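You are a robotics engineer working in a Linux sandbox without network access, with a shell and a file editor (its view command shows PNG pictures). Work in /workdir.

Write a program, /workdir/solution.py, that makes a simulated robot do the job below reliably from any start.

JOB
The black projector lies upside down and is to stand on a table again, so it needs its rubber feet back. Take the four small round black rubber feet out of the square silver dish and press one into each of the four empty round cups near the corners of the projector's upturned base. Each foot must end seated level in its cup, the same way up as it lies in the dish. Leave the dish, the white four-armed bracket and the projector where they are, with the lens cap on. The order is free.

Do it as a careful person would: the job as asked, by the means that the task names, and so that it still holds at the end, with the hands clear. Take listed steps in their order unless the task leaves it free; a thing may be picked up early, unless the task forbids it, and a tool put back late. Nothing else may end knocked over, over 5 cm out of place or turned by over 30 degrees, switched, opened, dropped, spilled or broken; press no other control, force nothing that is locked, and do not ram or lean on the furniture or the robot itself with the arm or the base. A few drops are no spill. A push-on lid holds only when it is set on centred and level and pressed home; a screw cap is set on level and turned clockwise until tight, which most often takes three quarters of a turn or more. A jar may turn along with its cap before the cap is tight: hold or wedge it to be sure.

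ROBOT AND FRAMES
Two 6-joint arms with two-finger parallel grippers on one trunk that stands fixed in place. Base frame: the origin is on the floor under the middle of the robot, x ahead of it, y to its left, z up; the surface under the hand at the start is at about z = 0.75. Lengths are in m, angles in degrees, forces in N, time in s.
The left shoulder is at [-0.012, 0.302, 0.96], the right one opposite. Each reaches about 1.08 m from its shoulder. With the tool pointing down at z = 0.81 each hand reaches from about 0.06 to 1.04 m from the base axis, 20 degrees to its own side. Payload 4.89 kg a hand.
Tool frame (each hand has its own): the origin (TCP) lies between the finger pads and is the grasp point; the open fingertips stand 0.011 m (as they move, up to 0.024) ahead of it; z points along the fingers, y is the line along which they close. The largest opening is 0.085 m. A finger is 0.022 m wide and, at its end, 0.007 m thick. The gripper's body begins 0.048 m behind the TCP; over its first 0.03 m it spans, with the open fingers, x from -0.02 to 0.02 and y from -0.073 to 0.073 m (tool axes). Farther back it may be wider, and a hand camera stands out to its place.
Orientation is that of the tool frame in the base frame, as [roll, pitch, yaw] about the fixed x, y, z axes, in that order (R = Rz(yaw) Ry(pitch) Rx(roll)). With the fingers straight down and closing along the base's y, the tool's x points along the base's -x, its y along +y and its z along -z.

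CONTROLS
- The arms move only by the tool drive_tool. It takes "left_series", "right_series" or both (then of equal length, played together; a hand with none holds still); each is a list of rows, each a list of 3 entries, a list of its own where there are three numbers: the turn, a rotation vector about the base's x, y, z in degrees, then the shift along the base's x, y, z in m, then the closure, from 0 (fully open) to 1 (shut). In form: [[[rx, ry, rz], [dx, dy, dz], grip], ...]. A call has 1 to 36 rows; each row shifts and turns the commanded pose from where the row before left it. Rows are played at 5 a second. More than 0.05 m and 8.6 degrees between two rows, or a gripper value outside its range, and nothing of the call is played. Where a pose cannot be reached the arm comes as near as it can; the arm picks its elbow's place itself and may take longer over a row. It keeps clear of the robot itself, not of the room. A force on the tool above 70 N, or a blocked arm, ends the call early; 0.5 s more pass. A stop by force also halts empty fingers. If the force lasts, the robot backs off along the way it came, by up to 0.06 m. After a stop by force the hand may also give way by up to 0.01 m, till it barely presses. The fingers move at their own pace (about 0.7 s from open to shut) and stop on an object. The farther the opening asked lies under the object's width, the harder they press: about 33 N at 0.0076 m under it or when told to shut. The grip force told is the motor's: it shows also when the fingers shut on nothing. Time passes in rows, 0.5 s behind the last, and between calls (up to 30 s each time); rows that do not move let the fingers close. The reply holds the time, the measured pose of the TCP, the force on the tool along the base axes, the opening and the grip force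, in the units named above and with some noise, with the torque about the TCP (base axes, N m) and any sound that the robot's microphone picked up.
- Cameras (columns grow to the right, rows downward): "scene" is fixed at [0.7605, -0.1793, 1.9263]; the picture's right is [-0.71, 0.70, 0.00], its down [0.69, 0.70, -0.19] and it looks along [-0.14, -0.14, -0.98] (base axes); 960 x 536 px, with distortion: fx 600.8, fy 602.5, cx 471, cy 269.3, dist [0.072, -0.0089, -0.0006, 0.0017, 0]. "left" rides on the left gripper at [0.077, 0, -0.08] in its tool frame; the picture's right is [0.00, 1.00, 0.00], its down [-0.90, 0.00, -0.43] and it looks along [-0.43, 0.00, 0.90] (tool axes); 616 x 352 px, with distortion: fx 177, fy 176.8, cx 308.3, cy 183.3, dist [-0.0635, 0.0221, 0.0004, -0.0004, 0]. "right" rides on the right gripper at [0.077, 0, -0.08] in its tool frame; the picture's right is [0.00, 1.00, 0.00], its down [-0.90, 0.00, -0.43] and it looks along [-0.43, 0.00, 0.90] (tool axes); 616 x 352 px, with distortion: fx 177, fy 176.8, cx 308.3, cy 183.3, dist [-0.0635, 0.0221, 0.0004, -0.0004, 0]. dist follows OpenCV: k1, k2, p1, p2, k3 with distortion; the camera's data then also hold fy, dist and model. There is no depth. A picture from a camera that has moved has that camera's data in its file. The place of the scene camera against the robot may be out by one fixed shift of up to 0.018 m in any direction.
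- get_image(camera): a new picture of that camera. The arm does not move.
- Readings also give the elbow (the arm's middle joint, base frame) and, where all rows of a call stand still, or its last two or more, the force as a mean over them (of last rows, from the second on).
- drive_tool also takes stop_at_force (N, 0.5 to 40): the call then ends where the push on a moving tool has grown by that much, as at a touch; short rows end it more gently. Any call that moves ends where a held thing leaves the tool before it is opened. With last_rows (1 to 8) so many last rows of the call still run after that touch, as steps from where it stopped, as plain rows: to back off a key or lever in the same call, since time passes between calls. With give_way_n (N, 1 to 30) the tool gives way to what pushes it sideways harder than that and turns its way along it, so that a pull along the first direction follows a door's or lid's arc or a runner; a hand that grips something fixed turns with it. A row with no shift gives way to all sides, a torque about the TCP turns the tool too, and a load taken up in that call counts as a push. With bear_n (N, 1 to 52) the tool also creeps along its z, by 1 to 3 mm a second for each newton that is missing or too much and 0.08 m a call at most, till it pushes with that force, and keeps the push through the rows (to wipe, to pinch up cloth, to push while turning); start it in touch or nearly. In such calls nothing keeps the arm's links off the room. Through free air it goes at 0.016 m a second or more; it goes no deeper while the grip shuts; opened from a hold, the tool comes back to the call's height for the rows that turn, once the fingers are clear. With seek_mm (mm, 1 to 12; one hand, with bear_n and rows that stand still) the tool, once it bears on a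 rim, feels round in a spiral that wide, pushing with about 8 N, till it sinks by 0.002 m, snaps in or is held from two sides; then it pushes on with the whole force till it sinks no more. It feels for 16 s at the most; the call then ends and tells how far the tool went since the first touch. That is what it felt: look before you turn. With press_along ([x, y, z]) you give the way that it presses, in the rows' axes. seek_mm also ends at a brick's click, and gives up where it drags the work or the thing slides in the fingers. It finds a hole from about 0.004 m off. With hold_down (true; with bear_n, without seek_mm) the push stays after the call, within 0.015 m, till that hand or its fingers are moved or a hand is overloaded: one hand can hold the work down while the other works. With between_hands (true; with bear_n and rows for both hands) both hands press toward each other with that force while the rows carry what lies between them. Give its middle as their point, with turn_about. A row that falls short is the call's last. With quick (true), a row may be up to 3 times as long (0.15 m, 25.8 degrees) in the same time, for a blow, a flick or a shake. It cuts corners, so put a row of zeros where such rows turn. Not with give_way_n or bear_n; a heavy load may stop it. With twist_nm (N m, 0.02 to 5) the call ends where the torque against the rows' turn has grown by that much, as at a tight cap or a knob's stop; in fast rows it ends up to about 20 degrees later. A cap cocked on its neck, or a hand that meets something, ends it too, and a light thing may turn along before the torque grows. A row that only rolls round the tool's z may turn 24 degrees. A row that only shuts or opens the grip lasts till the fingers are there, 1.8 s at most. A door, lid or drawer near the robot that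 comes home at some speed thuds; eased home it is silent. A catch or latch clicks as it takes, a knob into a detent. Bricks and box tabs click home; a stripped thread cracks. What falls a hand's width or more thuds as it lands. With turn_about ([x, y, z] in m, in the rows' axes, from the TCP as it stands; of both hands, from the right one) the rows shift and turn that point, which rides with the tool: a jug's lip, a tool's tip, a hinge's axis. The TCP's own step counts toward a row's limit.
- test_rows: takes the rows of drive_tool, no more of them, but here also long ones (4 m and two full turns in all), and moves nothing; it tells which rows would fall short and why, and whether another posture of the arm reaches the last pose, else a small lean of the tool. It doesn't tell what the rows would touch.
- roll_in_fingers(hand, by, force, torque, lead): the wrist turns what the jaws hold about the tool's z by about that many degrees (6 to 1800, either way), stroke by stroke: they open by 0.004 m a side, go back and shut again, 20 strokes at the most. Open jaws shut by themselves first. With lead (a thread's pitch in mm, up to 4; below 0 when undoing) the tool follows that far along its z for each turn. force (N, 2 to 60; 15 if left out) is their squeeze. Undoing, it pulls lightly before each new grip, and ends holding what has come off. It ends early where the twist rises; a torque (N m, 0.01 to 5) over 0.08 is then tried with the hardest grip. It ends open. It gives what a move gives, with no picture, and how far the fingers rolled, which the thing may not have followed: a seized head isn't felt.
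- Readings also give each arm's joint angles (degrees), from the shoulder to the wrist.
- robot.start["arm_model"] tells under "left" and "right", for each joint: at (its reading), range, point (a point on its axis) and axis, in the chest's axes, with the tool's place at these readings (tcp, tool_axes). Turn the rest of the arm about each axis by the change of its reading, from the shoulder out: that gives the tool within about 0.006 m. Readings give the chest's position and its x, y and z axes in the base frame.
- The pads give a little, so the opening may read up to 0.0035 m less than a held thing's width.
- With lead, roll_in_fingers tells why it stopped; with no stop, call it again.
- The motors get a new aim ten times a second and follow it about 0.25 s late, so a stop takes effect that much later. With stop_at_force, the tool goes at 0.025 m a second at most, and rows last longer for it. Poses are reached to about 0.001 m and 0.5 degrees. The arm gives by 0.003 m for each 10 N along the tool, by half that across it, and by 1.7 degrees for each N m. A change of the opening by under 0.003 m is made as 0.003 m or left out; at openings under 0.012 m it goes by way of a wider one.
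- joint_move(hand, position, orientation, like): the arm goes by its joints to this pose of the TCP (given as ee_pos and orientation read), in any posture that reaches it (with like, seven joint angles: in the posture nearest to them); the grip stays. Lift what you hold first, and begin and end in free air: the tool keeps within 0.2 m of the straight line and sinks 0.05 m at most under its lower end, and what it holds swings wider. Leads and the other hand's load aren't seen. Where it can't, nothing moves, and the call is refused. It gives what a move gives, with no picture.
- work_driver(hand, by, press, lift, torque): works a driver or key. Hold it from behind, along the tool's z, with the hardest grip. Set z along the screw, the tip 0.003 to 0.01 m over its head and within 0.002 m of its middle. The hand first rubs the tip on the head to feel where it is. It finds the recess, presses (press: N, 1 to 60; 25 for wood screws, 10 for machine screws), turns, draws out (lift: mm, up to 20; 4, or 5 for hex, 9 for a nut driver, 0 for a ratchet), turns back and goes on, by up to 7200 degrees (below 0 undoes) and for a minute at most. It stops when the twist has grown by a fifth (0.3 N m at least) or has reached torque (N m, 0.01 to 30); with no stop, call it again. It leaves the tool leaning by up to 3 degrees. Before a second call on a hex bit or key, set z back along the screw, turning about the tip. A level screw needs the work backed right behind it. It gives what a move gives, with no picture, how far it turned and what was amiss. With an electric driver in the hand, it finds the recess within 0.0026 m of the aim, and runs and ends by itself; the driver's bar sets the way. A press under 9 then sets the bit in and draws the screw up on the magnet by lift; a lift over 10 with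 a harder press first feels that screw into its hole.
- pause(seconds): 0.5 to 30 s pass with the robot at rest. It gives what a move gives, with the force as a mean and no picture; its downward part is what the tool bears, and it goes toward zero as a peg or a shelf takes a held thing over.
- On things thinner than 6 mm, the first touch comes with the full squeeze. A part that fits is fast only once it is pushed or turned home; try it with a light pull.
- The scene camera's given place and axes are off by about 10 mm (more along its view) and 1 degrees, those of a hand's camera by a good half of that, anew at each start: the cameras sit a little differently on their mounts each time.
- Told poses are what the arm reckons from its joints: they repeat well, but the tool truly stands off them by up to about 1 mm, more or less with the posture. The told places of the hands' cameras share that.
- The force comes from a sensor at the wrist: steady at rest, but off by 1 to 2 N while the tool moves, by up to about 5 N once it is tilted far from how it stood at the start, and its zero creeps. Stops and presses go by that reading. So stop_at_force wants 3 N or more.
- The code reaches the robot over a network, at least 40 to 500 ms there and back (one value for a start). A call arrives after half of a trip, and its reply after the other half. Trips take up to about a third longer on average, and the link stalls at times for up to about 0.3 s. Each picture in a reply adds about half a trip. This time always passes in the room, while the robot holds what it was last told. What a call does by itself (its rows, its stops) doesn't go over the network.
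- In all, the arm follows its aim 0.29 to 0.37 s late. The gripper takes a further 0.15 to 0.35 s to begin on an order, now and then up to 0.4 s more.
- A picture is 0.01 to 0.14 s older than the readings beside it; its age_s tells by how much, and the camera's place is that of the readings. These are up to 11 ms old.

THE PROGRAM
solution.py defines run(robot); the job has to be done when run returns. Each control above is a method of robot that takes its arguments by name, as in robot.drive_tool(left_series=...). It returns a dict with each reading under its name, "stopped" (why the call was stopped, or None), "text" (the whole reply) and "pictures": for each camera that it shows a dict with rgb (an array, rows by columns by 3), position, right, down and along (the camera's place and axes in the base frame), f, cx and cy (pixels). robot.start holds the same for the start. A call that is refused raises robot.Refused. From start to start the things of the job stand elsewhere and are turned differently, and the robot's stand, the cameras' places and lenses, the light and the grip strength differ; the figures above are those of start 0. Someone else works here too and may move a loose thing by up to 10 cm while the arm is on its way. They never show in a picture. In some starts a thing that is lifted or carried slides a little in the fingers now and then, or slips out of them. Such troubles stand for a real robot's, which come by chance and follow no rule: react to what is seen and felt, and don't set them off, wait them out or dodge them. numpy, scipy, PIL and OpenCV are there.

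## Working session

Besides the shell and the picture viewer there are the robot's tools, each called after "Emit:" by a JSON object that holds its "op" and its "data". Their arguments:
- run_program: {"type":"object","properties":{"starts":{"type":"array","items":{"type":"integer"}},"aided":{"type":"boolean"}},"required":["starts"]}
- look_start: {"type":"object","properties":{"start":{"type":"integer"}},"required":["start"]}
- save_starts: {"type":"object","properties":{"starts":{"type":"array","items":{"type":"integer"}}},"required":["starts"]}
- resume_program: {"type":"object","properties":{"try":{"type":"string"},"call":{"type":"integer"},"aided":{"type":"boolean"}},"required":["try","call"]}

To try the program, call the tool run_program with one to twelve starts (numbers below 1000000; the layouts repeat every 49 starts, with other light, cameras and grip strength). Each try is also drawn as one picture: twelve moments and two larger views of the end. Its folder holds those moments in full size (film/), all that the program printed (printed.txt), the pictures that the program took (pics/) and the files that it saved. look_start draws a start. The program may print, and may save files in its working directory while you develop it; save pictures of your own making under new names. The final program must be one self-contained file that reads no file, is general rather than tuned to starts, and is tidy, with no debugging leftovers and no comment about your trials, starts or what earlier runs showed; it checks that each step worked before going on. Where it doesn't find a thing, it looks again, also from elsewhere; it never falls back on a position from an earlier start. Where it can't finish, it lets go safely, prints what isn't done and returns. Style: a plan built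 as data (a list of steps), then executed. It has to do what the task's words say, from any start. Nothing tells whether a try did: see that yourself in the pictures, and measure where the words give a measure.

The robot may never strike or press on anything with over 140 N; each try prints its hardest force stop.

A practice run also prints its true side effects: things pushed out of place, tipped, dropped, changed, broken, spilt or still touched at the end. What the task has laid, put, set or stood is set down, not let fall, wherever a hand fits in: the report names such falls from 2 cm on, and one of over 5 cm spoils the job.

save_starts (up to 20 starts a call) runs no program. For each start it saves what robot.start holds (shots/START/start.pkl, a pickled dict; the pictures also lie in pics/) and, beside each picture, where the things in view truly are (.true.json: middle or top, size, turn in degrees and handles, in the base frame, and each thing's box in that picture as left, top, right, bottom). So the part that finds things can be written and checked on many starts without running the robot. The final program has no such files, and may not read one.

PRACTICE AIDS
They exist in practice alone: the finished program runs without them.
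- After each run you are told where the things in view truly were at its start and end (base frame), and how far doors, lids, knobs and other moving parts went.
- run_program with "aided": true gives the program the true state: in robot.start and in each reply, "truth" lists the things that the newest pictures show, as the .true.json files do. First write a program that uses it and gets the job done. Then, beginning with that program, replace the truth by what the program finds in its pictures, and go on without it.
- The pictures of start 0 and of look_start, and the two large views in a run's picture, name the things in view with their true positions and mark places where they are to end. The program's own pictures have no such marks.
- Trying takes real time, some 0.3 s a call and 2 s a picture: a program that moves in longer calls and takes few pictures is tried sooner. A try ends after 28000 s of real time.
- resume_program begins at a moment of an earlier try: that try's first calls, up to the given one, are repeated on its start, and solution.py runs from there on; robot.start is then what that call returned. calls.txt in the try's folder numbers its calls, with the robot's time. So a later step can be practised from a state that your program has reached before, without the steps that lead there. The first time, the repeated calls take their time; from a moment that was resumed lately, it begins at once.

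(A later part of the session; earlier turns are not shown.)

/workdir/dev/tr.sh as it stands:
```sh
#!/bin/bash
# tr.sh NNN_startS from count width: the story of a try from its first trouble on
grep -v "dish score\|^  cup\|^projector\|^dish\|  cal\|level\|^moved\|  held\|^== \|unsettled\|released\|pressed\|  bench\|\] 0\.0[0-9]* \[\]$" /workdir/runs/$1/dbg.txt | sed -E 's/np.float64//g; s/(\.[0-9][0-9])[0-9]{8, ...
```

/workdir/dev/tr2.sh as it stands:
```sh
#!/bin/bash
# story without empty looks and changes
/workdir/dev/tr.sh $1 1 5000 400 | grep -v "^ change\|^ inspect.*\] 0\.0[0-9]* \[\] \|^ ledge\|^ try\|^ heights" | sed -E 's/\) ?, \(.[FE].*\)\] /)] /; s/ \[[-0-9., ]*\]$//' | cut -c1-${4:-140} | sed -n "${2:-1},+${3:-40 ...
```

Emit:
{"op": "run_program", "data": {"starts": [0,1,4,6,7,8,10,11,12,16,21,32], "aided": true}}

```text
start 0: the program ran to its end; ended at 624 s after 483 calls; force stops 0; side effects: none; picture: runs/036_start0/film.png
truly, at the start (base frame, m): rubber foot middle [0.548, -0.118, 0.756], turned -90.0 degrees; lens side rear foot cup top [0.538, -0.472, 0.865], turned -171.0 degrees; rubber foot middle [0.512, -0.118, 0.756], turned -90.0 degrees; lens side front foot cup top [0.514, -0.315, 0.865], turned -171.0 degrees; rubber foot middle [0.548, -0.082, 0.756], turned -90.0 degrees; vent side rear foot cup top [0.764, -0.437, 0.865], turned -171.0 degrees; rubber foot middle [0.512, -0.082, 0.756], turned -90.0 degrees; vent side front foot cup top [0.74, -0.28, 0.865], turned -171.0 degrees; screw dish middle [0.53, -0.1, 0.756], turned -90.0 degrees; projector middle [0.636, -0.359, 0.81], turned -171.0 degrees; lens cap middle [0.532, -0.218, 0.822], turned -171.0 degrees; ceiling bracket middle [1.156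, -0.34, 0.775], turned -90.0 degrees; tilt foot middle [0.606, -0.267, 0.857], turned -171.0 degrees; focus ring middle [0.533, -0.228, 0.822], turned to 20.0 degrees (shut 0.0, open 120.0)
truly, at the end (base frame, m): rubber foot middle [0.539, -0.472, 0.868], turned -141.0 degrees; lens side rear foot cup top [0.538, -0.472, 0.865], turned -171.0 degrees; rubber foot middle [0.514, -0.314, 0.868], turned -137.0 degrees; lens side front foot cup top [0.514, -0.315, 0.865], turned -171.0 degrees; rubber foot middle [0.764, -0.437, 0.868], turned 123.0 degrees; vent side rear foot cup top [0.764, -0.437, 0.865], turned -171.0 degrees; rubber foot middle [0.74, -0.281, 0.868], turned 111.0 degrees; vent side front foot cup top [0.74, -0.28, 0.865], turned -171.0 degrees; screw dish middle [0.53, -0.1, 0.756], turned -90.0 degrees; projector middle [0.636, -0.359, 0.81], turned -171.0 degrees; lens cap middle [0.532, -0.218, 0.822], turned -171.0 degrees; ceiling bracket middle [1.156, -0.34, 0.775], turned -90.0 degrees
truly, parts that move: focus ring turns from 0 (shut) to 120 (open) degrees: 20 at the start, 20 to 20 on the way, 20 at the end
All four feet are seated.

start 1: the program ran to its end; ended at 584 s after 458 calls; force stops 0; side effects: none; picture: runs/036_start1/film.png
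truly, at the start (base frame, m): rubber foot middle [0.598, -0.068, 0.756], turned -90.0 degrees; lens side rear foot cup top [0.747, 0.387, 0.865], turned -3.0 degrees; rubber foot middle [0.562, -0.068, 0.756], turned -90.0 degrees; lens side front foot cup top [0.738, 0.228, 0.865], turned -3.0 degrees; rubber foot middle [0.598, -0.032, 0.756], turned -90.0 degrees; vent side rear foot cup top [0.518, 0.399, 0.865], turned -3.0 degrees; rubber foot middle [0.562, -0.032, 0.756], turned -90.0 degrees; vent side front foot cup top [0.51, 0.24, 0.865], turned -3.0 degrees; screw dish middle [0.58, -0.05, 0.756], turned -90.0 degrees; projector middle [0.627, 0.297, 0.81], turned -3.0 degrees; lens cap middle [0.701, 0.137, 0.822], turned -3.0 degrees; ceiling bracket middle [1.206, -0.29, 0.775], turned -90.0 degrees; dust filter middle [0.487, 0.334, 0.817], turned -3.0 degrees; tilt foot middle [0.638, 0.2, 0.857], turned -3.0 degrees; focus ring middle [0.701, 0.147, 0.822], turned to 20.0 degrees (shut 0.0, open 120.0)
truly, at the end (base frame, m): rubber foot middle [0.747, 0.387, 0.868], turned 32.0 degrees; lens side rear foot cup top [0.747, 0.387, 0.865], turned -3.0 degrees; rubber foot middle [0.739, 0.229, 0.868], turned 3.0 degrees; lens side front foot cup top [0.738, 0.228, 0.865], turned -3.0 degrees; rubber foot middle [0.519, 0.399, 0.868], turned -71.0 degrees; vent side rear foot cup top [0.518, 0.399, 0.865], turned -3.0 degrees; rubber foot middle [0.51, 0.241, 0.868], turned -93.0 degrees; vent side front foot cup top [0.51, 0.24, 0.865], turned -3.0 degrees; screw dish middle [0.58, -0.05, 0.756], turned -90.0 degrees; projector middle [0.627, 0.297, 0.81], turned -3.0 degrees; lens cap middle [0.701, 0.137, 0.822], turned -3.0 degrees;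 ceiling bracket middle [1.206, -0.29, 0.775], turned -90.0 degrees; dust filter middle [0.487, 0.334, 0.817], turned -3.0 degrees
truly, parts that move: focus ring turns from 0 (shut) to 120 (open) degrees: 20 at the start, 20 to 20 on the way, 20 at the end; console power button slides from 0 (shut) to 2 (open) mm: -0 at the start, -0 to -0 on the way, -0 at the end
All four feet are seated.

start 4: the program ran to its end; ended at 527 s after 434 calls; force stops 0; side effects: none; picture: runs/036_start4/film.png
truly, at the start (base frame, m): lens side rear foot cup top [0.529, -0.453, 0.865], turned -164.0 degrees; lens side front foot cup top [0.486, -0.301, 0.865], turned -164.0 degrees; vent side rear foot cup top [0.749, -0.391, 0.865], turned -164.0 degrees; vent side front foot cup top [0.706, -0.238, 0.865], turned -164.0 degrees; screw dish middle [0.53, -0.05, 0.756], turned -90.0 degrees; projector middle [0.613, -0.33, 0.81], turned -164.0 degrees; lens cap middle [0.492, -0.203, 0.822], turned -164.0 degrees; ceiling bracket middle [1.156, -0.29, 0.775], turned -90.0 degrees; tilt foot middle [0.572, -0.242, 0.857], turned -164.0 degrees; focus ring middle [0.495, -0.212, 0.822], turned to 20.0 degrees (shut 0.0, open 120.0); dust filter middle [0.758, -0.319, 0.817], turned -164.0 degrees
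truly, at the end (base frame, m): lens side rear foot cup top [0.529, -0.453, 0.865], turned -164.0 degrees; rubber foot middle [0.485, -0.302, 0.868], turned -115.0 degrees; lens side front foot cup top [0.486, -0.301, 0.865], turned -164.0 degrees; vent side rear foot cup top [0.749, -0.391, 0.865], turned -164.0 degrees; rubber foot middle [0.705, -0.238, 0.868], turned -180.0 degrees; vent side front foot cup top [0.706, -0.238, 0.865], turned -164.0 degrees; screw dish middle [0.53, -0.05, 0.756], turned -90.0 degrees; projector middle [0.613, -0.33, 0.81], turned -164.0 degrees; lens cap middle [0.492, -0.203, 0.822], turned -164.0 degrees; ceiling bracket middle [1.156, -0.29, 0.775], turned -90.0 degrees
truly, parts that move: focus ring turns from 0 (shut) to 120 (open) degrees: 20 at the start, 20 to 20 on the way, 20 at the end; outer pliers handle turns from 0 (shut) to 172 (open) degrees: -0 at the start, -0 to -0 on the way, -0 at the end; inner pliers handle turns from 0 (shut) to 172 (open) degrees: -0 at the start, -0 to -0 on the way, -0 at the end
All four feet are seated.

start 6: the program ran to its end; ended at 633 s after 483 calls; force stops 0; side effects: none; picture: runs/036_start6/film.png
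truly, at the start (base frame, m): lens side rear foot cup top [1.033, -0.138, 0.865], turned -78.0 degrees; lens side front foot cup top [0.878, -0.171, 0.865], turned -78.0 degrees; vent side rear foot cup top [0.985, 0.086, 0.865], turned -78.0 degrees; vent side front foot cup top [0.83, 0.053, 0.865], turned -78.0 degrees; screw dish middle [0.58, -0.1, 0.756], turned -90.0 degrees; projector middle [0.915, -0.046, 0.81], turned -78.0 degrees; lens cap middle [0.78, -0.158, 0.822], turned -78.0 degrees; ceiling bracket middle [1.206, -0.34, 0.775], turned -90.0 degrees
truly, at the end (base frame, m): rubber foot middle [1.033, -0.139, 0.868], turned 161.0 degrees; lens side rear foot cup top [1.033, -0.138, 0.865], turned -78.0 degrees; rubber foot middle [0.877, -0.171, 0.868], turned 143.0 degrees; lens side front foot cup top [0.878, -0.171, 0.865], turned -78.0 degrees; rubber foot middle [0.984, 0.087, 0.868], turned -52.0 degrees; vent side rear foot cup top [0.985, 0.086, 0.865], turned -78.0 degrees; vent side front foot cup top [0.83, 0.053, 0.865], turned -78.0 degrees; screw dish middle [0.58, -0.1, 0.756], turned -90.0 degrees; projector middle [0.915, -0.046, 0.81], turned -78.0 degrees; lens cap middle [0.78, -0.158, 0.822], turned -78.0 degrees; ceiling bracket middle [1.206, -0.34, 0.775], turned -90.0 degrees
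truly, parts that move: focus ring turns from 0 (shut) to 120 (open) degrees: 20 at the start, 20 to 20 on the way, 20 at the end; console power button slides from 0 (shut) to 2 (open) mm: -0 at the start, -0 to -0 on the way, -0 at the end; inner pliers handle turns from 0 (shut) to 172 (open) degrees: -0 at the start, -0 to -0 on the way, -0 at the end; second bracket arm slides from -48 (shut) to 22 (open) mm: 0 at the start, 0 to 0 on the way, 0 at the end; first bracket arm slides from -46 (shut) to 24 (open) mm: -0 at the start, -0 to -0 on the way, -0 at the end; outer pliers handle turns from 0 (shut) to 172 (open) degrees: -0 at the start, -0 to -0 on the way, -0 at the end
All four feet are seated.

start 7: the program ran to its end; ended at 667 s after 500 calls; force stops 0; side effects: none; picture: runs/036_start7/film.png
truly, at the start (base frame, m): lens side rear foot cup top [0.652, 0.443, 0.865], turned 28.0 degrees; lens side front foot cup top [0.727, 0.303, 0.865], turned 28.0 degrees; vent side rear foot cup top [0.45, 0.335, 0.865], turned 28.0 degrees; vent side front foot cup top [0.525, 0.195, 0.865], turned 28.0 degrees; screw dish middle [0.53, -0.05, 0.756], turned -90.0 degrees; projector middle [0.596, 0.305, 0.81], turned 28.0 degrees; lens cap middle [0.742, 0.206, 0.822], turned 28.0 degrees; ceiling bracket middle [1.156, -0.29, 0.775], turned -90.0 degrees; tilt foot middle [0.656, 0.227, 0.857], turned 28.0 degrees; focus ring middle [0.737, 0.215, 0.822], turned to 20.0 degrees (shut 0.0, open 120.0); dust filter middle [0.457, 0.263, 0.817], turned 28.0 degrees
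truly, at the end (base frame, m): lens side rear foot cup top [0.652, 0.443, 0.865], turned 28.0 degrees; lens side front foot cup top [0.727, 0.303, 0.865], turned 28.0 degrees; rubber foot middle [0.45, 0.336, 0.868], turned -61.0 degrees; vent side rear foot cup top [0.45, 0.335, 0.865], turned 28.0 degrees; vent side front foot cup top [0.525, 0.195, 0.865], turned 28.0 degrees; screw dish middle [0.53, -0.05, 0.756], turned -90.0 degrees; projector middle [0.596, 0.305, 0.81], turned 28.0 degrees; lens cap middle [0.742, 0.206, 0.822], turned 28.0 degrees; ceiling bracket middle [1.156, -0.29, 0.775], turned -90.0 degrees
truly, parts that move: focus ring turns from 0 (shut) to 120 (open) degrees: 20 at the start, 20 to 20 on the way, 20 at the end; console power button slides from 0 (shut) to 2 (open) mm: -0 at the start, -0 to -0 on the way, -0 at the end; projector source button slides from 0 (shut) to 2 (open) mm: -0 at the start, -0 to -0 on the way, -0 at the end; projector power button slides from 0 (shut) to 2 (open) mm: -0 at the start, -0 to -0 on the way, -0 at the end; inner pliers handle turns from 0 (shut) to 172 (open) degrees: -0 at the start, -0 to -0 on the way, -0 at the end
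insert (lens side rear): left arm: the foot slipped out of the fingers.
All four feet are seated.

start 8: the program ran to its end; ended at 578 s after 482 calls; force stops 0; side effects: none; picture: runs/036_start8/film.png
truly, at the start (base frame, m): rubber foot middle [0.598, -0.118, 0.756], turned -90.0 degrees; lens side rear foot cup top [0.944, -0.248, 0.865], turned -87.0 degrees; rubber foot middle [0.562, -0.118, 0.756], turned -90.0 degrees; lens side front foot cup top [0.786, -0.258, 0.865], turned -87.0 degrees; rubber foot middle [0.598, -0.082, 0.756], turned -90.0 degrees; vent side rear foot cup top [0.931, -0.02, 0.865], turned -87.0 degrees; rubber foot middle [0.562, -0.082, 0.756], turned -90.0 degrees; vent side front foot cup top [0.772, -0.029, 0.865], turned -87.0 degrees; screw dish middle [0.58, -0.1, 0.756], turned -90.0 degrees; projector middle [0.842, -0.14, 0.81], turned -87.0 degrees; lens cap middle [0.691, -0.231, 0.822], turned -87.0 degrees; ceiling bracket middle [1.206, -0.34, 0.775], turned -90.0 degrees; focus ring middle [0.701, -0.23, 0.822], turned to 20.0 degrees (shut 0.0, open 120.0); tilt foot middle [0.747, -0.161, 0.857], turned -87.0 degrees
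truly, at the end (base frame, m): rubber foot middle [0.945, -0.249, 0.868], turned 173.0 degrees; lens side rear foot cup top [0.944, -0.248, 0.865], turned -87.0 degrees; rubber foot middle [0.786, -0.259, 0.868], turned -146.0 degrees; lens side front foot cup top [0.786, -0.258, 0.865], turned -87.0 degrees; rubber foot middle [0.93, -0.02, 0.868], turned -168.0 degrees; vent side rear foot cup top [0.931, -0.02, 0.865], turned -87.0 degrees; rubber foot middle [0.773, -0.03, 0.868], turned -111.0 degrees; vent side front foot cup top [0.773, -0.029, 0.865], turned -87.0 degrees; screw dish middle [0.58, -0.1, 0.756], turned -90.0 degrees; projector middle [0.842, -0.14, 0.81], turned -87.0 degrees; lens cap middle [0.691, -0.231, 0.822], turned -87.0 degrees; ceiling bracket middle [1.206, -0.34, 0.775], turned -90.0 degrees
truly, parts that move: focus ring turns from 0 (shut) to 120 (open) degrees: 20 at the start, 20 to 20 on the way, 20 at the end; inner pliers handle turns from 0 (shut) to 172 (open) degrees: -0 at the start, -0 to -0 on the way, -0 at the end; outer pliers handle turns from 0 (shut) to 172 (open) degrees: -0 at the start, -0 to -0 on the way, -0 at the end; console power button slides from 0 (shut) to 2 (open) mm: -0 at the start, -0 to -0 on the way, -0 at the end
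insert (vent side rear): right arm: the foot slipped out of the fingers.
All four feet are seated.

start 10: the program ran to its end; ended at 559 s after 481 calls; force stops 0; side effects: none; picture: runs/036_start10/film.png
truly, at the start (base frame, m): lens side rear foot cup top [0.946, -0.015, 0.865], turned -73.0 degrees; lens side front foot cup top [0.794, -0.06, 0.865], turned -73.0 degrees; vent side rear foot cup top [0.881, 0.205, 0.865], turned -73.0 degrees; vent side front foot cup top [0.729, 0.159, 0.865], turned -73.0 degrees; screw dish middle [0.53, -0.05, 0.756], turned -90.0 degrees; projector middle [0.821, 0.068, 0.81], turned -73.0 degrees; lens cap middle [0.696, -0.055, 0.822], turned -73.0 degrees; ceiling bracket middle [1.156, -0.29, 0.775], turned -90.0 degrees; focus ring middle [0.705, -0.052, 0.822], turned to 20.0 degrees (shut 0.0, open 120.0); tilt foot middle [0.734, 0.025, 0.857], turned -73.0 degrees; dust filter middle [0.809, 0.212, 0.817], turned -73.0 degrees
truly, at the end (base frame, m): rubber foot middle [0.946, -0.014, 0.868], turned -49.0 degrees; lens side rear foot cup top [0.946, -0.015, 0.865], turned -73.0 degrees; rubber foot middle [0.794, -0.059, 0.868], turned -49.0 degrees; lens side front foot cup top [0.794, -0.06, 0.865], turned -73.0 degrees; rubber foot middle [0.881, 0.205, 0.868], turned -41.0 degrees; vent side rear foot cup top [0.881, 0.205, 0.865], turned -73.0 degrees; vent side front foot cup top [0.729, 0.159, 0.865], turned -73.0 degrees; screw dish middle [0.53, -0.05, 0.756], turned -90.0 degrees; projector middle [0.822, 0.068, 0.81], turned -73.0 degrees; lens cap middle [0.696, -0.055, 0.822], turned -73.0 degrees; ceiling bracket middle [1.156, -0.29, 0.775], turned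 -90.0 degrees
truly, parts that move: focus ring turns from 0 (shut) to 120 (open) degrees: 20 at the start, 20 to 20 on the way, 20 at the end; console power button slides from 0 (shut) to 2 (open) mm: -0 at the start, -0 to -0 on the way, -0 at the end; second bracket arm slides from -48 (shut) to 22 (open) mm: 0 at the start, 0 to 0 on the way, 0 at the end; inner pliers handle turns from 0 (shut) to 172 (open) degrees: -0 at the start, -0 to -0 on the way, -0 at the end; first bracket arm slides from -46 (shut) to 24 (open) mm: -0 at the start, -0 to -0 on the way, -0 at the end; outer pliers handle turns from 0 (shut) to 172 (open) degrees: -0 at the start, -0 to -0 on the way, -0 at the end; second arm pivot turns from -60 (shut) to 40 (open) degrees: -0 at the start, -0 to -0 on the way, -0 at the end
All four feet are seated.

start 11: the program ran to its end; ended at 603 s after 537 calls; force stops 0; side effects: none; picture: runs/036_start11/film.png
truly, at the start (base frame, m): lens side rear foot cup top [0.988, 0.079, 0.865], turned -67.0 degrees; lens side front foot cup top [0.843, 0.016, 0.865], turned -67.0 degrees; vent side rear foot cup top [0.897, 0.289, 0.865], turned -67.0 degrees; vent side front foot cup top [0.752, 0.226, 0.865], turned -67.0 degrees; screw dish middle [0.58, 0.0, 0.756], turned -90.0 degrees; projector middle [0.855, 0.146, 0.81], turned -67.0 degrees; lens cap middle [0.744, 0.009, 0.822], turned -67.0 degrees; ceiling bracket middle [1.206, -0.24, 0.775], turned -90.0 degrees; tilt foot middle [0.773, 0.093, 0.857], turned -67.0 degrees; dust filter middle [0.825, 0.288, 0.817], turned -67.0 degrees; focus ring middle [0.753, 0.013, 0.822], turned to 20.0 degrees (shut 0.0, open 120.0)
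truly, at the end (base frame, m): rubber foot middle [0.988, 0.079, 0.868], turned -51.0 degrees; lens side rear foot cup top [0.988, 0.079, 0.865], turned -67.0 degrees; rubber foot middle [0.842, 0.016, 0.868], turned -54.0 degrees; lens side front foot cup top [0.843, 0.016, 0.865], turned -67.0 degrees; rubber foot middle [0.897, 0.289, 0.868], turned -64.0 degrees; vent side rear foot cup top [0.897, 0.289, 0.865], turned -67.0 degrees; vent side front foot cup top [0.752, 0.226, 0.865], turned -67.0 degrees; screw dish middle [0.58, 0.0, 0.756], turned -90.0 degrees; projector middle [0.855, 0.146, 0.81], turned -67.0 degrees; lens cap middle [0.744, 0.009, 0.822], turned -67.0 degrees; ceiling bracket middle [1.206, -0.24, 0.775], turned -90.0 degrees
truly, parts that move: focus ring turns from 0 (shut) to 120 (open) degrees: 20 at the start, 20 to 20 on the way, 20 at the end; console power button slides from 0 (shut) to 2 (open) mm: -0 at the start, -0 to -0 on the way, -0 at the end; second bracket arm slides from -48 (shut) to 22 (open) mm: 0 at the start, 0 to 0 on the way, 0 at the end; inner pliers handle turns from 0 (shut) to 172 (open) degrees: -0 at the start, -0 to -0 on the way, -0 at the end; first bracket arm slides from -46 (shut) to 24 (open) mm: -0 at the start, -0 to -0 on the way, -0 at the end; second arm pivot turns from -60 (shut) to 40 (open) degrees: -0 at the start, -0 to -0 on the way, -0 at the end; outer pliers handle turns from 0 (shut) to 172 (open) degrees: -0 at the start, -0 to -0 on the way, -0 at the end
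carry (vent side rear): left arm: the foot slipped out of the fingers.
All four feet are seated.

start 12: the program ran to its end; ended at 703 s after 507 calls; force stops 0; side effects: none; picture: runs/036_start12/film.png
truly, at the start (base frame, m): lens side rear foot cup top [0.888, 0.246, 0.865], turned -23.0 degrees; lens side front foot cup top [0.827, 0.1, 0.865], turned -23.0 degrees; vent side rear foot cup top [0.676, 0.334, 0.865], turned -23.0 degrees; vent side front foot cup top [0.616, 0.187, 0.865], turned -23.0 degrees; screw dish middle [0.63, -0.05, 0.756], turned -90.0 degrees; projector middle [0.745, 0.201, 0.81], turned -23.0 degrees; lens cap middle [0.761, 0.026, 0.822], turned -23.0 degrees; ceiling bracket middle [1.256, -0.29, 0.775], turned -90.0 degrees; tilt foot middle [0.723, 0.107, 0.857], turned -23.0 degrees; focus ring middle [0.765, 0.035, 0.822], turned to 20.0 degrees (shut 0.0, open 120.0); dust filter middle [0.625, 0.283, 0.817], turned -23.0 degrees
truly, at the end (base frame, m): rubber foot middle [0.887, 0.246, 0.868], turned -63.0 degrees; lens side rear foot cup top [0.888, 0.246, 0.865], turned -23.0 degrees; rubber foot middle [0.826, 0.099, 0.868], turned 163.0 degrees; lens side front foot cup top [0.827, 0.1, 0.865], turned -23.0 degrees; vent side rear foot cup top [0.676, 0.334, 0.865], turned -23.0 degrees; vent side front foot cup top [0.616, 0.187, 0.865], turned -23.0 degrees; screw dish middle [0.63, -0.05, 0.756], turned -90.0 degrees; projector middle [0.745, 0.201, 0.81], turned -23.0 degrees; lens cap middle [0.761, 0.026, 0.822], turned -23.0 degrees; ceiling bracket middle [1.256, -0.29, 0.775], turned -90.0 degrees
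truly, parts that move: focus ring turns from 0 (shut) to 120 (open) degrees: 20 at the start, 20 to 20 on the way, 20 at the end; console power button slides from 0 (shut) to 2 (open) mm: -0 at the start, -0 to -0 on the way, -0 at the end
All four feet are seated.

start 16: the program ran to its end; ended at 2001 s after 1708 calls; force stops 0; side effects: none; picture: runs/036_start16/film.png
truly, at the start (base frame, m): lens side rear foot cup top [0.507, -0.377, 0.865], turned 178.0 degrees; lens side front foot cup top [0.513, -0.218, 0.865], turned 178.0 degrees; vent side rear foot cup top [0.736, -0.385, 0.865], turned 178.0 degrees; vent side front foot cup top [0.742, -0.227, 0.865], turned 178.0 degrees; screw dish middle [0.58, -0.05, 0.756], turned -90.0 degrees; projector middle [0.625, -0.285, 0.81], turned 178.0 degrees; lens cap middle [0.549, -0.127, 0.822], turned 178.0 degrees; ceiling bracket middle [1.206, -0.29, 0.775], turned -90.0 degrees; tilt foot middle [0.613, -0.188, 0.857], turned 178.0 degrees; focus ring middle [0.549, -0.136, 0.822], turned to 20.0 degrees (shut 0.0, open 120.0)
truly, at the end (base frame, m): rubber foot middle [0.506, -0.377, 0.868], turned -88.0 degrees; lens side rear foot cup top [0.507, -0.377, 0.865], turned 178.0 degrees; rubber foot middle [0.512, -0.219, 0.868], turned -83.0 degrees; lens side front foot cup top [0.513, -0.218, 0.865], turned 178.0 degrees; rubber foot middle [0.736, -0.386, 0.868], turned 59.0 degrees; vent side rear foot cup top [0.736, -0.385, 0.865], turned 178.0 degrees; vent side front foot cup top [0.742, -0.227, 0.865], turned 178.0 degrees; screw dish middle [0.599, -0.033, 0.756], turned -55.0 degrees; projector middle [0.625, -0.285, 0.81], turned 178.0 degrees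; lens cap middle [0.549, -0.127, 0.822], turned 178.0 degrees; ceiling bracket middle [1.206, -0.29, 0.775], turned -90.0 degrees; tilt foot middle [0.613, -0.188, 0.857], turned 178.0 degrees; dust filter middle [0.766, -0.32, 0.817], turned 178.0 degrees; focus ring middle [0.549, -0.136, 0.822], turned to 20.0 degrees (shut 0.0, open 120.0); cross-head screwdriver middle [0.975, -0.435, 0.761], turned 85.0 degrees; precision screwdriver middle [1.057, -0.273, 0.757], turned 39.0 degrees
truly, parts that move: focus ring turns from 0 (shut) to 120 (open) degrees: 20 at the start, 20 to 20 on the way, 20 at the end; projector power button slides from 0 (shut) to 2 (open) mm: -0 at the start, -0 to -0 on the way, -0 at the end; projector source button slides from 0 (shut) to 2 (open) mm: -0 at the start, -0 to -0 on the way, -0 at the end; outer pliers handle turns from 0 (shut) to 172 (open) degrees: -0 at the start, -0 to -0 on the way, -0 at the end; inner pliers handle turns from 0 (shut) to 172 (open) degrees: -0 at the start, -0 to -0 on the way, -0 at the end
carry (vent side front): left arm: the foot slipped out of the fingers.
fetch (vent side front): the fingers met something beside the foot.
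fetch (vent side front): the stray foot is out of reach.
fetch (vent side front): left arm: it fell short of its aim.
fetch (vent side front): the fingers missed the foot.
fetch (vent side front): the fingers met something beside the foot.
fetch (vent side front): the fingers met something beside the foot.
fetch (vent side front): the fingers met something beside the foot.

start 21: the program ran to its end; ended at 541 s after 438 calls; force stops 0; side effects: none; picture: runs/036_start21/film.png
truly, at the start (base frame, m): rubber foot middle [0.598, -0.018, 0.756], turned -90.0 degrees; lens side rear foot cup top [0.969, 0.049, 0.865], turned -77.0 degrees; rubber foot middle [0.562, -0.018, 0.756], turned -90.0 degrees; lens side front foot cup top [0.814, 0.013, 0.865], turned -77.0 degrees; rubber foot middle [0.598, 0.018, 0.756], turned -90.0 degrees; vent side rear foot cup top [0.918, 0.272, 0.865], turned -77.0 degrees; rubber foot middle [0.562, 0.018, 0.756], turned -90.0 degrees; vent side front foot cup top [0.763, 0.236, 0.865], turned -77.0 degrees; screw dish middle [0.58, 0.0, 0.756], turned -90.0 degrees; projector middle [0.85, 0.139, 0.81], turned -77.0 degrees; lens cap middle [0.716, 0.025, 0.822], turned -77.0 degrees; ceiling bracket middle [1.206, -0.24, 0.775], turned -90.0 degrees; tilt foot middle [0.759, 0.102, 0.857], turned -77.0 degrees; focus ring middle [0.726, 0.027, 0.822], turned to 20.0 degrees (shut 0.0, open 120.0); dust filter middle [0.847, 0.284, 0.817], turned -77.0 degrees
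truly, at the end (base frame, m): rubber foot middle [0.969, 0.049, 0.868], turned -48.0 degrees; lens side rear foot cup top [0.969, 0.049, 0.865], turned -77.0 degrees; rubber foot middle [0.815, 0.014, 0.868], turned -51.0 degrees; lens side front foot cup top [0.814, 0.013, 0.865], turned -77.0 degrees; rubber foot middle [0.918, 0.273, 0.868], turned -36.0 degrees; vent side rear foot cup top [0.918, 0.272, 0.865], turned -77.0 degrees; rubber foot middle [0.763, 0.237, 0.868], turned -47.0 degrees; vent side front foot cup top [0.763, 0.236, 0.865], turned -77.0 degrees; screw dish middle [0.58, 0.0, 0.756], turned -90.0 degrees; projector middle [0.85, 0.139, 0.81], turned -77.0 degrees; lens cap middle [0.716, 0.025, 0.822], turned -77.0 degrees; ceiling bracket middle [1.206, -0.24, 0.775], turned -90.0 degrees
truly, parts that move: focus ring turns from 0 (shut) to 120 (open) degrees: 20 at the start, 20 to 20 on the way, 20 at the end; console power button slides from 0 (shut) to 2 (open) mm: -0 at the start, -0 to -0 on the way, -0 at the end
All four feet are seated.

start 32: the program ran to its end; ended at 535 s after 472 calls; force stops 0; side effects: none; picture: runs/036_start32/film.png
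truly, at the start (base frame, m): lens side rear foot cup top [0.932, 0.094, 0.865], turned -21.0 degrees; rubber foot middle [0.512, -0.018, 0.756], turned -90.0 degrees; lens side front foot cup top [0.875, -0.054, 0.865], turned -21.0 degrees; vent side rear foot cup top [0.718, 0.176, 0.865], turned -21.0 degrees; rubber foot middle [0.512, 0.018, 0.756], turned -90.0 degrees; vent side front foot cup top [0.662, 0.028, 0.865], turned -21.0 degrees; screw dish middle [0.53, 0.0, 0.756], turned -90.0 degrees; projector middle [0.791, 0.046, 0.81], turned -21.0 degrees; lens cap middle [0.811, -0.129, 0.822], turned -21.0 degrees; ceiling bracket middle [1.156, -0.24, 0.775], turned -90.0 degrees; dust filter middle [0.669, 0.124, 0.817], turned -21.0 degrees; tilt foot middle [0.771, -0.05, 0.857], turned -21.0 degrees; focus ring middle [0.815, -0.12, 0.822], turned to 20.0 degrees (shut 0.0, open 120.0)
truly, at the end (base frame, m): rubber foot middle [0.931, 0.094, 0.868], turned -18.0 degrees; lens side rear foot cup top [0.932, 0.094, 0.865], turned -21.0 degrees; rubber foot middle [0.875, -0.054, 0.868], turned -57.0 degrees; lens side front foot cup top [0.875, -0.054, 0.865], turned -21.0 degrees; vent side rear foot cup top [0.718, 0.176, 0.865], turned -21.0 degrees; vent side front foot cup top [0.662, 0.028, 0.865], turned -21.0 degrees; screw dish middle [0.529, 0.0, 0.756], turned -90.0 degrees; projector middle [0.791, 0.046, 0.81], turned -21.0 degrees; lens cap middle [0.811, -0.129, 0.822], turned -21.0 degrees; ceiling bracket middle [1.156, -0.24, 0.775], turned -90.0 degrees
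truly, parts that move: focus ring turns from 0 (shut) to 120 (open) degrees: 20 at the start, 20 to 20 on the way, 20 at the end; console power button slides from 0 (shut) to 2 (open) mm: -0 at the start, -0 to -0 on the way, -0 at the end; inner pliers handle turns from 0 (shut) to 172 (open) degrees: -0 at the start, -0 to -0 on the way, -0 at the end; outer pliers handle turns from 0 (shut) to 172 (open) degrees: -0 at the start, -0 to -0 on the way, -0 at the end; second bracket arm slides from -48 (shut) to 22 (open) mm: 0 at the start, 0 to 0 on the way, 0 at the end; first bracket arm slides from -46 (shut) to 24 (open) mm: -0 at the start, -0 to -0 on the way, -0 at the end; second arm pivot turns from -60 (shut) to 40 (open) degrees: -0 at the start, -0 to -0 on the way, -0 at the end
All four feet are seated.
```

```bash
cd /workdir; dev/tr2.sh 036_start16 1 90 170 | tail -72
```

```text
 way 3.25 80 -134 40.0
TROUBLE fetch the fingers met something beside the foot at [ 0.5182 -0.2073 0.864 ] [([0.546, -0.02, 0.759], 90)]
 inspect [ 0.5178 -0.2077 0.8586] 0.06 [('F', 0.51, 1, [-15.7, 9.8, -13.0])]
 inspect [ 0.4963 -0.2092 0.847 ] 0.01 [('F', 0.52, 1, [-15.7, 11.3, -13.0])]
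 inspect [ 0.5193 -0.2067 0.8586] 0.01 [('F', 0.49, 1, [6.8, 11.3, -6.9])]
 inspect [ 0.5959 -0.2521 0.8586] 0.06 [('F', 0.46, 0, [127.4, 6.9, -6.9])]
 inspect [ 0.6394 -0.2121 0.8586] 0.01 [('F', 0.46, 0, [128.4, 6.4, -6.9])]
 inspect [ 0.6294 -0.2121 0.8586] 0.01 [('F', 0.46, 0, [118.4, 6.9, -6.9])]
 inspect [ 0.58 -0.05 0.7538] 0.06 [('F', 0.5, 0, [-2.5, -64.5, -2.7])]
 inspect [ 0.6378 -0.3119 0.8586] 0.03 [('F', 0.47, 0, [-98.2, 50.6, -6.9])]
 inspect [ 0.6378 -0.3354 0.8586] 0.01 [('F', 0.49, 0, [-97.7, 49.6, -6.9])]
 inspect [ 0.6063 -0.3194 0.8586] 0.03 [('F', 0.49, 0, [97.3, 42.6, -6.9])]
 inspect [ 0.6033 -0.3344 0.8586] 0.01 [('F', 0.47, 0, [97.3, 41.6, -6.9])]
 inspect [ 0.5148 -0.2294 0.8586] 0.03 [('F', 0.55, 1, [5.3, 11.6, -6.9])]
 inspect [ 0.6663 -0.3254 0.8586] 0.03 [('F', 0.49, 0, [-97.7, 50.1, -6.9])]
 inspect [ 0.7267 -0.2184 0.8586] 0.07 [('F', 0.46, 1, [27.7, 162.1, -18.5])]
 inspect [ 0.7222 -0.3483 0.8586] 0.07 [('F', 0.54, 1, [-20.8, -27.8, -18.5])]
 inspect [ 0.6267 -0.215 0.8586] 0.07 [('F', 0.49, 0, [127.7, 7.5, -6.9])]
 inspect [ 0.6223 -0.3449 0.8586] 0.07 [('F', 0.5, 0, [96.8, 42.6, -6.9])]
 inspect [ 0.5268 -0.2115 0.8586] 0.07 [('F', 0.58, 1, [7.8, 12.5, -6.9])]
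 inspect [ 0.5223 -0.3415 0.8586] 0.07 [('F', 0.62, 1, [7.8, -30.0, -18.5])]
 inspect [ 0.5168 -0.3855 0.8586] 0.01 [('F', 0.60, 1, [10.3, -9.5, -6.9])]
 way 0.21 12 -73 20.0
 lies -0.0 20.0 ([64.2, 209.5, 9.4], 0) None
 inspect [ 0.5163 -0.3865 0.8586] 0.06 [('F', 0.61, 1, [10.8, -9.0, -6.9])]
 inspect [ 0.5168 -0.386 0.8586] 0.01 [('F', 0.63, 1, [10.8, -9.0, -6.9])]
 inspect [ 0.5178 -0.2077 0.8586] 0.06 [('F', 0.52, 1, [-15.7, 9.8, -13.0])]
 inspect [ 0.4963 -0.2092 0.847 ] 0.01 [('F', 0.52, 1, [-15.7, 10.8, -13.0])]
 inspect [ 0.5959 -0.2521 0.8586] 0.06 [('F', 0.47, 0, [127.4, 6.9, -6.9])]
 inspect [ 0.6394 -0.2121 0.8586] 0.01 [('F', 0.47, 0, [118.4, 6.9, -6.9])]
 inspect [ 0.6289 -0.2121 0.8586] 0.01 [('F', 0.46, 0, [117.9, 6.9, -6.9])]
 inspect [ 0.58 -0.05 0.7538] 0.06 [('F', 0.46, 0, [-2.5, -65.0, -2.7])]
 inspect [ 0.6378 -0.3119 0.8586] 0.03 [('F', 0.46, 0, [-98.2, 50.1, -6.9])]
 inspect [ 0.6378 -0.3359 0.8586] 0.01 [('F', 0.49, 0, [-98.2, 49.6, -6.9])]
 inspect [ 0.6063 -0.3194 0.8586] 0.03 [('F', 0.54, 0, [96.8, 42.1, -6.9])]
 inspect [ 0.6028 -0.3349 0.8586] 0.01 [('F', 0.52, 0, [96.8, 41.6, -6.9])]
 inspect [ 0.5148 -0.2294 0.8586] 0.03 [('F', 0.49, 1, [5.3, 11.6, -6.9])]
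 inspect [ 0.5173 -0.2074 0.8586] 0.01 [('F', 0.54, 1, [6.8, 11.6, -6.9])]
 inspect [ 0.6528 -0.3269 0.8586] 0.03 [('F', 0.46, 0, [-97.7, 49.6, -6.9])]
 inspect [ 0.6493 -0.3164 0.8586] 0.01 [('F', 0.5, 1, [-86.2, 69.6, -6.9])]
 inspect [ 0.7222 -0.3483 0.8586] 0.07 [('F', 0.47, 1, [-19.8, -27.8, -18.5])]
 inspect [ 0.7057 -0.4138 0.847 ] 0.01 [('F', 0.64, 1, [-23.8, -30.8, -18.5])]
 way 11.73 20 -72 40.0
TROUBLE fetch the stray foot is out of reach at [ 0.7119 -0.3683 0.8873]
 inspect [ 0.7122 -0.4168 0.847 ] 0.06 [('F', 0.5, 1, [-55.3, -28.8, -18.5])]
 inspect [ 0.5163 -0.3865 0.8586] 0.06 [('F', 0.64, 1, [10.8, -9.0, -6.9])]
 inspect [ 0.5168 -0.386 0.8586] 0.01 [('F', 0.64, 1, [10.3, -10.0, -6.9])]
 way 1.41 12 -73 20.0
 lies 0.3 20.0 ([64.1, 209.5, 9.1], 0) None
 inspect [ 0.5163 -0.387 0.8586] 0.06 [('F', 0.56, 1, [11.3, -6.0, -6.9])]
 inspect [ 0.5173 -0.383 0.8586] 0.01 [('F', 0.60, 1, [12.8, 0.0, -6.9])]
 inspect [ 0.7122 -0.4168 0.847 ] 0.06 [('F', 0.58, 1, [-53.8, -28.8, -18.5])]
 inspect [ 0.5178 -0.2077 0.8586] 0.06 [('F', 0.5, 1, [-15.7, 10.3, -13.0])]
 inspect [ 0.4963 -0.2087 0.847 ] 0.01 [('F', 0.51, 1, [-15.7, 10.8, -13.0])]
 inspect [ 0.5198 -0.2067 0.8586] 0.01 [('F', 0.46, 1, [6.3, 11.8, -6.9])]
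 inspect [ 0.5959 -0.2521 0.8586] 0.06 [('F', 0.47, 0, [127.4, 6.9, -6.9])]
 inspect [ 0.6394 -0.2121 0.8586] 0.01 [('F', 0.49, 0, [128.4, 6.4, -6.9])]
 inspect [ 0.6294 -0.2116 0.8586] 0.01 [('F', 0.46, 0, [118.4, 6.9, -6.9])]
 inspect [ 0.578 -0.052 0.7538] 0.06 [('E', 0.48, 1, [-1.0, 1.0, -2.7])]
 inspect [ 0.545 -0.019 0.7538] 0.01 [('E', 0.5, 0, [0.0, -0.0, -2.7])]
 inspect [ 0.6364 -0.3119 0.8586] 0.03 [('F', 0.49, 0, [-98.1, 50.1, -6.9])]
 inspect [ 0.6379 -0.3359 0.8586] 0.01 [('F', 0.46, 0, [-98.1, 49.1, -6.9])]
 inspect [ 0.6064 -0.3194 0.8586] 0.03 [('F', 0.50, 0, [96.9, 42.1, -6.9])]
 inspect [ 0.6029 -0.3349 0.8586] 0.01 [('F', 0.49, 0, [96.9, 41.6, -6.9])]
 inspect [ 0.6529 -0.3269 0.8586] 0.03 [('F', 0.5, 1, [-86.6, 69.6, -6.9])]
 inspect [ 0.6494 -0.3164 0.8586] 0.01 [('F', 0.47, 1, [-86.6, 69.6, -6.9])]
 inspect [ 0.7267 -0.2183 0.8586] 0.07 [('F', 0.44, 1, [26.7, 137.2, -18.5])]
 inspect [ 0.7223 -0.3482 0.8586] 0.07 [('F', 0.50, 1, [2.8, -7.2, -6.9])]
 inspect [ 0.6267 -0.2149 0.8586] 0.07 [('F', 0.49, 0, [127.7, 7.6, -6.9])]
 inspect [ 0.6224 -0.3448 0.8586] 0.07 [('F', 0.51, 0, [96.9, 42.7, -6.9])]
 inspect [ 0.5268 -0.2115 0.8586] 0.07 [('F', 0.51, 1, [-15.7, 10.0, -13.0])]
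 inspect [ 0.5224 -0.3415 0.8586] 0.07 [('F', 0.58, 1, [7.9, -30.0, -18.5])]
```

```bash
cd /workdir; for s in 7 8 11; do echo "--- $s"; grep -B6 -A1 "^STOP" runs/036_start$s/dbg.txt | cut -c1-190; done; grep -c PEELED runs/036_*/dbg.txt | tr '\n' ' '; for s in 0 1 4 6 7 8 10 11 12 21 32; do grep "heights" runs/036_start$s/dbg.txt | sed -E 's/.*heights //' | tr '\n' ' ' | cut -c1-200; echo; done
```

```text
--- 7
  cup [-0.6, -0.4] vs guess [ 0.  -0.1] 3.7 1.0
== regrip lens side rear 125.5
  ledge 0.89 [-0.1, -0.2, 1.6] guess [1.6, -1.2, -2.6] bright 48 135
grip floor -1.1 up 0.3 0.0099 20.3
held [-0.7 -0.1  0.8] true ([-1.1, 0.1, 1.2], 0)
== insert lens side rear 139.9
STOP stopped in row 1 (left hand): the held thing left the tool; the commanded pose is now the measured one [ 1.8 -0.5  0.1] 0.0045
TROUBLE insert left arm: the foot slipped out of the fingers at [0.6514 0.4423 0.8759] [([0.548, -0.032, 0.756], 0), ([0.654, 0.443, 0.87], 44)]
--- 8
  cup [-0.1, -0.1] vs guess [-0.   0.1] 3.5 1.0
== regrip vent side rear 369.5
  ledge 0.97 [-0.4, -0.3, 1.6] guess [-0.9, 0.5, -3.4] bright 42 114
grip floor -1.9 up 0.2 0.0101 24.4
held [-0.5 -0.   1.7] true ([-0.1, -0.2, 2.4], 0)
== insert vent side rear 382.2
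STOP stopped in row 2 (right hand): the held thing left the tool; the commanded pose is now the measured one [1.6 0.2 0.5] 0.0123
TROUBLE insert right arm: the foot slipped out of the fingers at [ 0.9307 -0.0198  0.8727] [([0.945, -0.249, 0.868], 0), ([0.786, -0.259, 0.868], 0), ([0.93, -0.021, 0.869], 12), ([0.598, -0
--- 11
foot 2 [-0.6, -0.0, 0.3] 5.0 0.94
  unsettled [-0.3  0.2  0.4]
grip floor -3.0 up -0.1 0.0103 19.3
moved 0.01
held [-0.5 -0.3  3.1] true ([-0.3, -0.2, 3.7], 0)
== carry vent side rear 360.6
STOP stopped in row 6 (left hand): the held thing left the tool; the commanded pose is now the measured one [1.2 1.8 0.4] 0.0053
TROUBLE carry left arm: the foot slipped out of the fingers at [0.8294 0.1987 0.8669] [([0.988, 0.079, 0.868], 0), ([0.842, 0.016, 0.868], 0), ([0.828, 0.199, 0.862], 0), ([0.562, 0.018, 0.7
runs/036_start0/dbg.txt:0 runs/036_start1/dbg.txt:0 runs/036_start10/dbg.txt:0 runs/036_start11/dbg.txt:0 runs/036_start12/dbg.txt:0 runs/036_start16/dbg.txt:0 runs/036_start21/dbg.txt:0 runs/036_start32/dbg.txt:0 runs/036_start4/dbg.txt:0 runs/036_start6/dbg.txt:0 runs/036_start7/dbg.txt:0 runs/036_start8/dbg.txt:0 [-0.2 -0.1] ([0.0, 0.0, 3.0], 0) [-0.1 -0.1] ([0.0, 1.0, 3.0], 0) [-0.1 -0.1] ([0.0, 0.0, 3.0], 0) [-0.  -0.2] ([0.0, -1.0, 3.0], 0) 

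[-0.2  0.1] ([0.0, 0.0, 3.0], 0) [-0.3 -0.2] ([1.0, 1.0, 3.0], 0) [-0.1  0.2] ([1.0, 0.0, 3.0], 0) [-0.1 -0. ] ([0.0, 1.0, 3.0], 0) 

[-0.2 -0.1] [] [-0.1  0.2] ([26.0, 233.0, -109.0], 0) [-0.1 -0.2] ([-201.0, 323.0, -109.0], 0) [-0.3 -0.2] [] 

[-0.4 -0.3] ([0.0, -1.0, 3.0], 0) [ 0.1 -0.5] ([-1.0, 0.0, 3.0], 0) [-0.3 -0.8] ([48.0, -225.0, 3.0], 0) [-0.2 -0.7] ([154.0, 34.0, 3.0], 0) 

[1.1 2. ] ([-104.0, -475.0, -109.0], 0) [-0.2 -1.7] ([-104.0, -475.0, -109.0], 0) [0. 0.] ([-179.0, -371.0, -109.0], 0) [-0.2  0. ] ([98.0, -403.0, -109.0], 0) [ 0.1 -0.3] ([-75.0, 141.0, 3.0], 0) 

[-0.3 -0.4] ([1.0, -1.0, 3.0], 0) [-0.1 -0. ] ([0.0, -1.0, 3.0], 0) [-0.5 -0.2] ([-1.0, 0.0, 3.0], 0) [-0.4 -0.2] ([0.0, -1.0, 3.0], 0) 

[-0.3 -0.4] [] [-0.  -0.1] ([152.0, 46.0, 3.0], 0) [-0.2 -0.3] ([65.0, -219.0, 3.0], 0) [0.1 0.1] ([152.0, 46.0, 3.0], 0) 

[-0.2 -0.3] [] [-0.1 -0.5] ([145.0, 63.0, 3.0], 0) [-0.1 -0.1] ([91.0, -210.0, 3.0], 0) [-0. -0.] ([145.0, 63.0, 3.0], 0) 

[ 0.1 -0. ] ([-276.0, -278.0, -109.0], 0) [-0.   0.3] ([60.0, 145.0, 3.0], 0) [-0.1 -0.2] ([211.0, -89.0, 3.0], 0) [-0.   0.1] ([210.0, -88.0, 3.0], 0) 

[-0.1  0.2] ([0.0, 0.0, 3.0], 0) [-0.1 -0.2] ([1.0, 1.0, 3.0], 0) [-0.2 -0.3] ([0.0, 1.0, 3.0], 0) [-0.1 -0.4] ([0.0, 1.0, 3.0], 0) 

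[-0.1 -0.3] [] [-0.   0.2] ([56.0, 148.0, 3.0], 0) [-0.3 -0. ] ([213.0, -82.0, 3.0], 0) [-0.4 -0.4] ([213.0, -82.0, 3.0], 0) 
```

```bash
cd /workdir; ls -l --time-style=+%H:%M runs/036_*/dbg.txt | awk '{print $6,$7}' | tr '\n' ' '; echo; dev/tr2.sh 036_start16 1 5000 170 | grep -n "" | sed -n '1,400p' | grep -v "inspect.*F'.*0\.[456]" | sed -n '8,60p'
```

```text
07:40 runs/036_start0/dbg.txt 07:40 runs/036_start1/dbg.txt 07:39 runs/036_start10/dbg.txt 07:39 runs/036_start11/dbg.txt 07:40 runs/036_start12/dbg.txt 08:08 runs/036_start16/dbg.txt 07:39 runs/036_start21/dbg.txt 07:38 runs/036_start32/dbg.txt 07:39 runs/036_start4/dbg.txt 07:41 runs/036_start6/dbg.txt 07:41 runs/036_start7/dbg.txt 07:40 runs/036_start8/dbg.txt 
43: lies -0.0 20.0 ([64.2, 209.5, 9.4], 0) None
62: way 11.73 20 -72 40.0
63:TROUBLE fetch the stray foot is out of reach at [ 0.7119 -0.3683 0.8873]
67: way 1.41 12 -73 20.0
68: lies 0.3 20.0 ([64.1, 209.5, 9.1], 0) None
78: inspect [ 0.578 -0.052 0.7538] 0.06 [('E', 0.48, 1, [-1.0, 1.0, -2.7])]
79: inspect [ 0.545 -0.019 0.7538] 0.01 [('E', 0.5, 0, [0.0, -0.0, -2.7])]
92: inspect [0.578 0.048 0.75 ] 0.06 [('E', 0.5, 0, [2.0, -6.0, -2.7])]
93: inspect [ 0.548 -0.026 0.7538] 0.01 [('E', 0.51, 0, [-1.0, -5.0, -2.7])]
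94: way 2.22 280 -340 40.0
95:STOP None [ 21.3 166. 0.2] 0.0
96:TROUBLE fetch left arm: it fell short of its aim at [ 0.548 -0.1468 0.8952]
97: inspect [ 0.7122 -0.4168 0.847 ] 0.06 [('E', 0.48, 1, [-77.8, -88.8, -115.5])]
113: inspect [0.578 0.048 0.75 ] 0.06 [('E', 0.46, 0, [2.0, -6.0, -2.7])]
114: inspect [ 0.548 -0.026 0.7538] 0.01 [('E', 0.72, 1, [0.0, -1.0, -2.7])]
115: way 1.54 30 -72 40.0
116: lies 10.0 40.0 None
139: inspect [0.578 0.048 0.75 ] 0.06 [('E', 0.56, 1, [2.0, 1.0, -0.7])]
140: way 1.25 100 -142 40.0
141: lies 5.9 40.0 None None
142: way 1.25 100 -142 40.0
143:grip floor -1.4 up 2.5 0.0035 26.3
144:TROUBLE fetch the fingers missed the foot at [ 0.5502 -0.0137 0.7591]
149: way 3.36 60 -114 40.0
150: lies 3.2 40.0 ([15.5, -0.9, 6.2], 0) None
151: way 3.36 60 -114 40.0
152:TROUBLE fetch the fingers met something beside the foot at [ 0.5191 -0.2054 0.8662]
157: way 1.88 110 -152 40.0
158: lies 4.9 40.0 None None
159: way 1.88 110 -152 40.0
160:TROUBLE fetch the fingers met something beside the foot at [ 0.5548 -0.0216 0.7617] [([0.554, -0.023, 0.757], 0)]
161: inspect [ 0.5536 -0.0232 0.7538] 0.06 [('F', 0.73, 1, [-0.9, 1.3, -0.1])]
166: inspect [ 0.7122 -0.4168 0.847 ] 0.06 [('E', 0.45, 1, [-75.8, -89.8, -115.5])]
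182: inspect [ 0.6 -0.134 0.75 ] 0.06 [('E', 0.53, 0, [44.0, -57.0, -0.7])]
183: inspect [ 0.662 -0.14 0.75 ] 0.01 [('E', 0.45, 1, [109.0, -119.0, -4.5])]
184: inspect [ 0.7 -0.134 0.75 ] 0.06 [('E', 0.48, 1, [110.0, -116.0, -4.5])]
185: inspect [0.6 0.066 0.75 ] 0.06 [('E', 0.47, 1, [83.0, 31.0, -4.5])]
186: way 1.41 12 -54 40.0
187: lies 4.9 40.0 None None
188: way 1.41 12 -54 40.0
189:TROUBLE fetch the fingers met something beside the foot at [ 0.5547 -0.021 0.7619] [([0.554, -0.023, 0.757], 0)]
```

```bash
cd /workdir; grep -A32 "^STOP" runs/036_start7/dbg.txt | cut -c1-170 | grep -v "^  cup\|dish score" | head -24
```

```text
STOP stopped in row 1 (left hand): the held thing left the tool; the commanded pose is now the measured one [ 1.8 -0.5  0.1] 0.0045
TROUBLE insert left arm: the foot slipped out of the fingers at [0.6514 0.4423 0.8759] [([0.548, -0.032, 0.756], 0), ([0.654, 0.443, 0.87], 44)]
== measure lens side rear 147.3
projector ([1.4, -1.8], 0.2)
  level 0.2 local [0. 0.]
== fetch lens side rear 161.7
== carry lens side rear 161.7
== aim lens side rear 161.7
== regrip lens side rear 161.7
== insert lens side rear 161.7
== press lens side rear 161.7
  released ([2.0, 0.0, 5.0], 42) True
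  pressed 42.2 [-7.5 -7.  40.3]
  heights [1.1 2. ] ([-104.0, -475.0, -109.0], 0)
  pressed 44.0 [-2.6 -7.3 41.4]
  heights [-0.2 -1.7] ([-104.0, -475.0, -109.0], 0)
== measure lens side front 214.9
projector ([1.8, -1.7], 0.3)
  level 0.1 local [-1.4  1.2]
== fetch lens side front 230.5
dish ([2.0, -2.0], 0.0) None
  inspect [0.6514 0.4423 0.8586] 0.06 [] [0.4, -1.7, -9.4]
  change 3.0 [ 136. -112.] [119.8, -174.7, -20.4]
```

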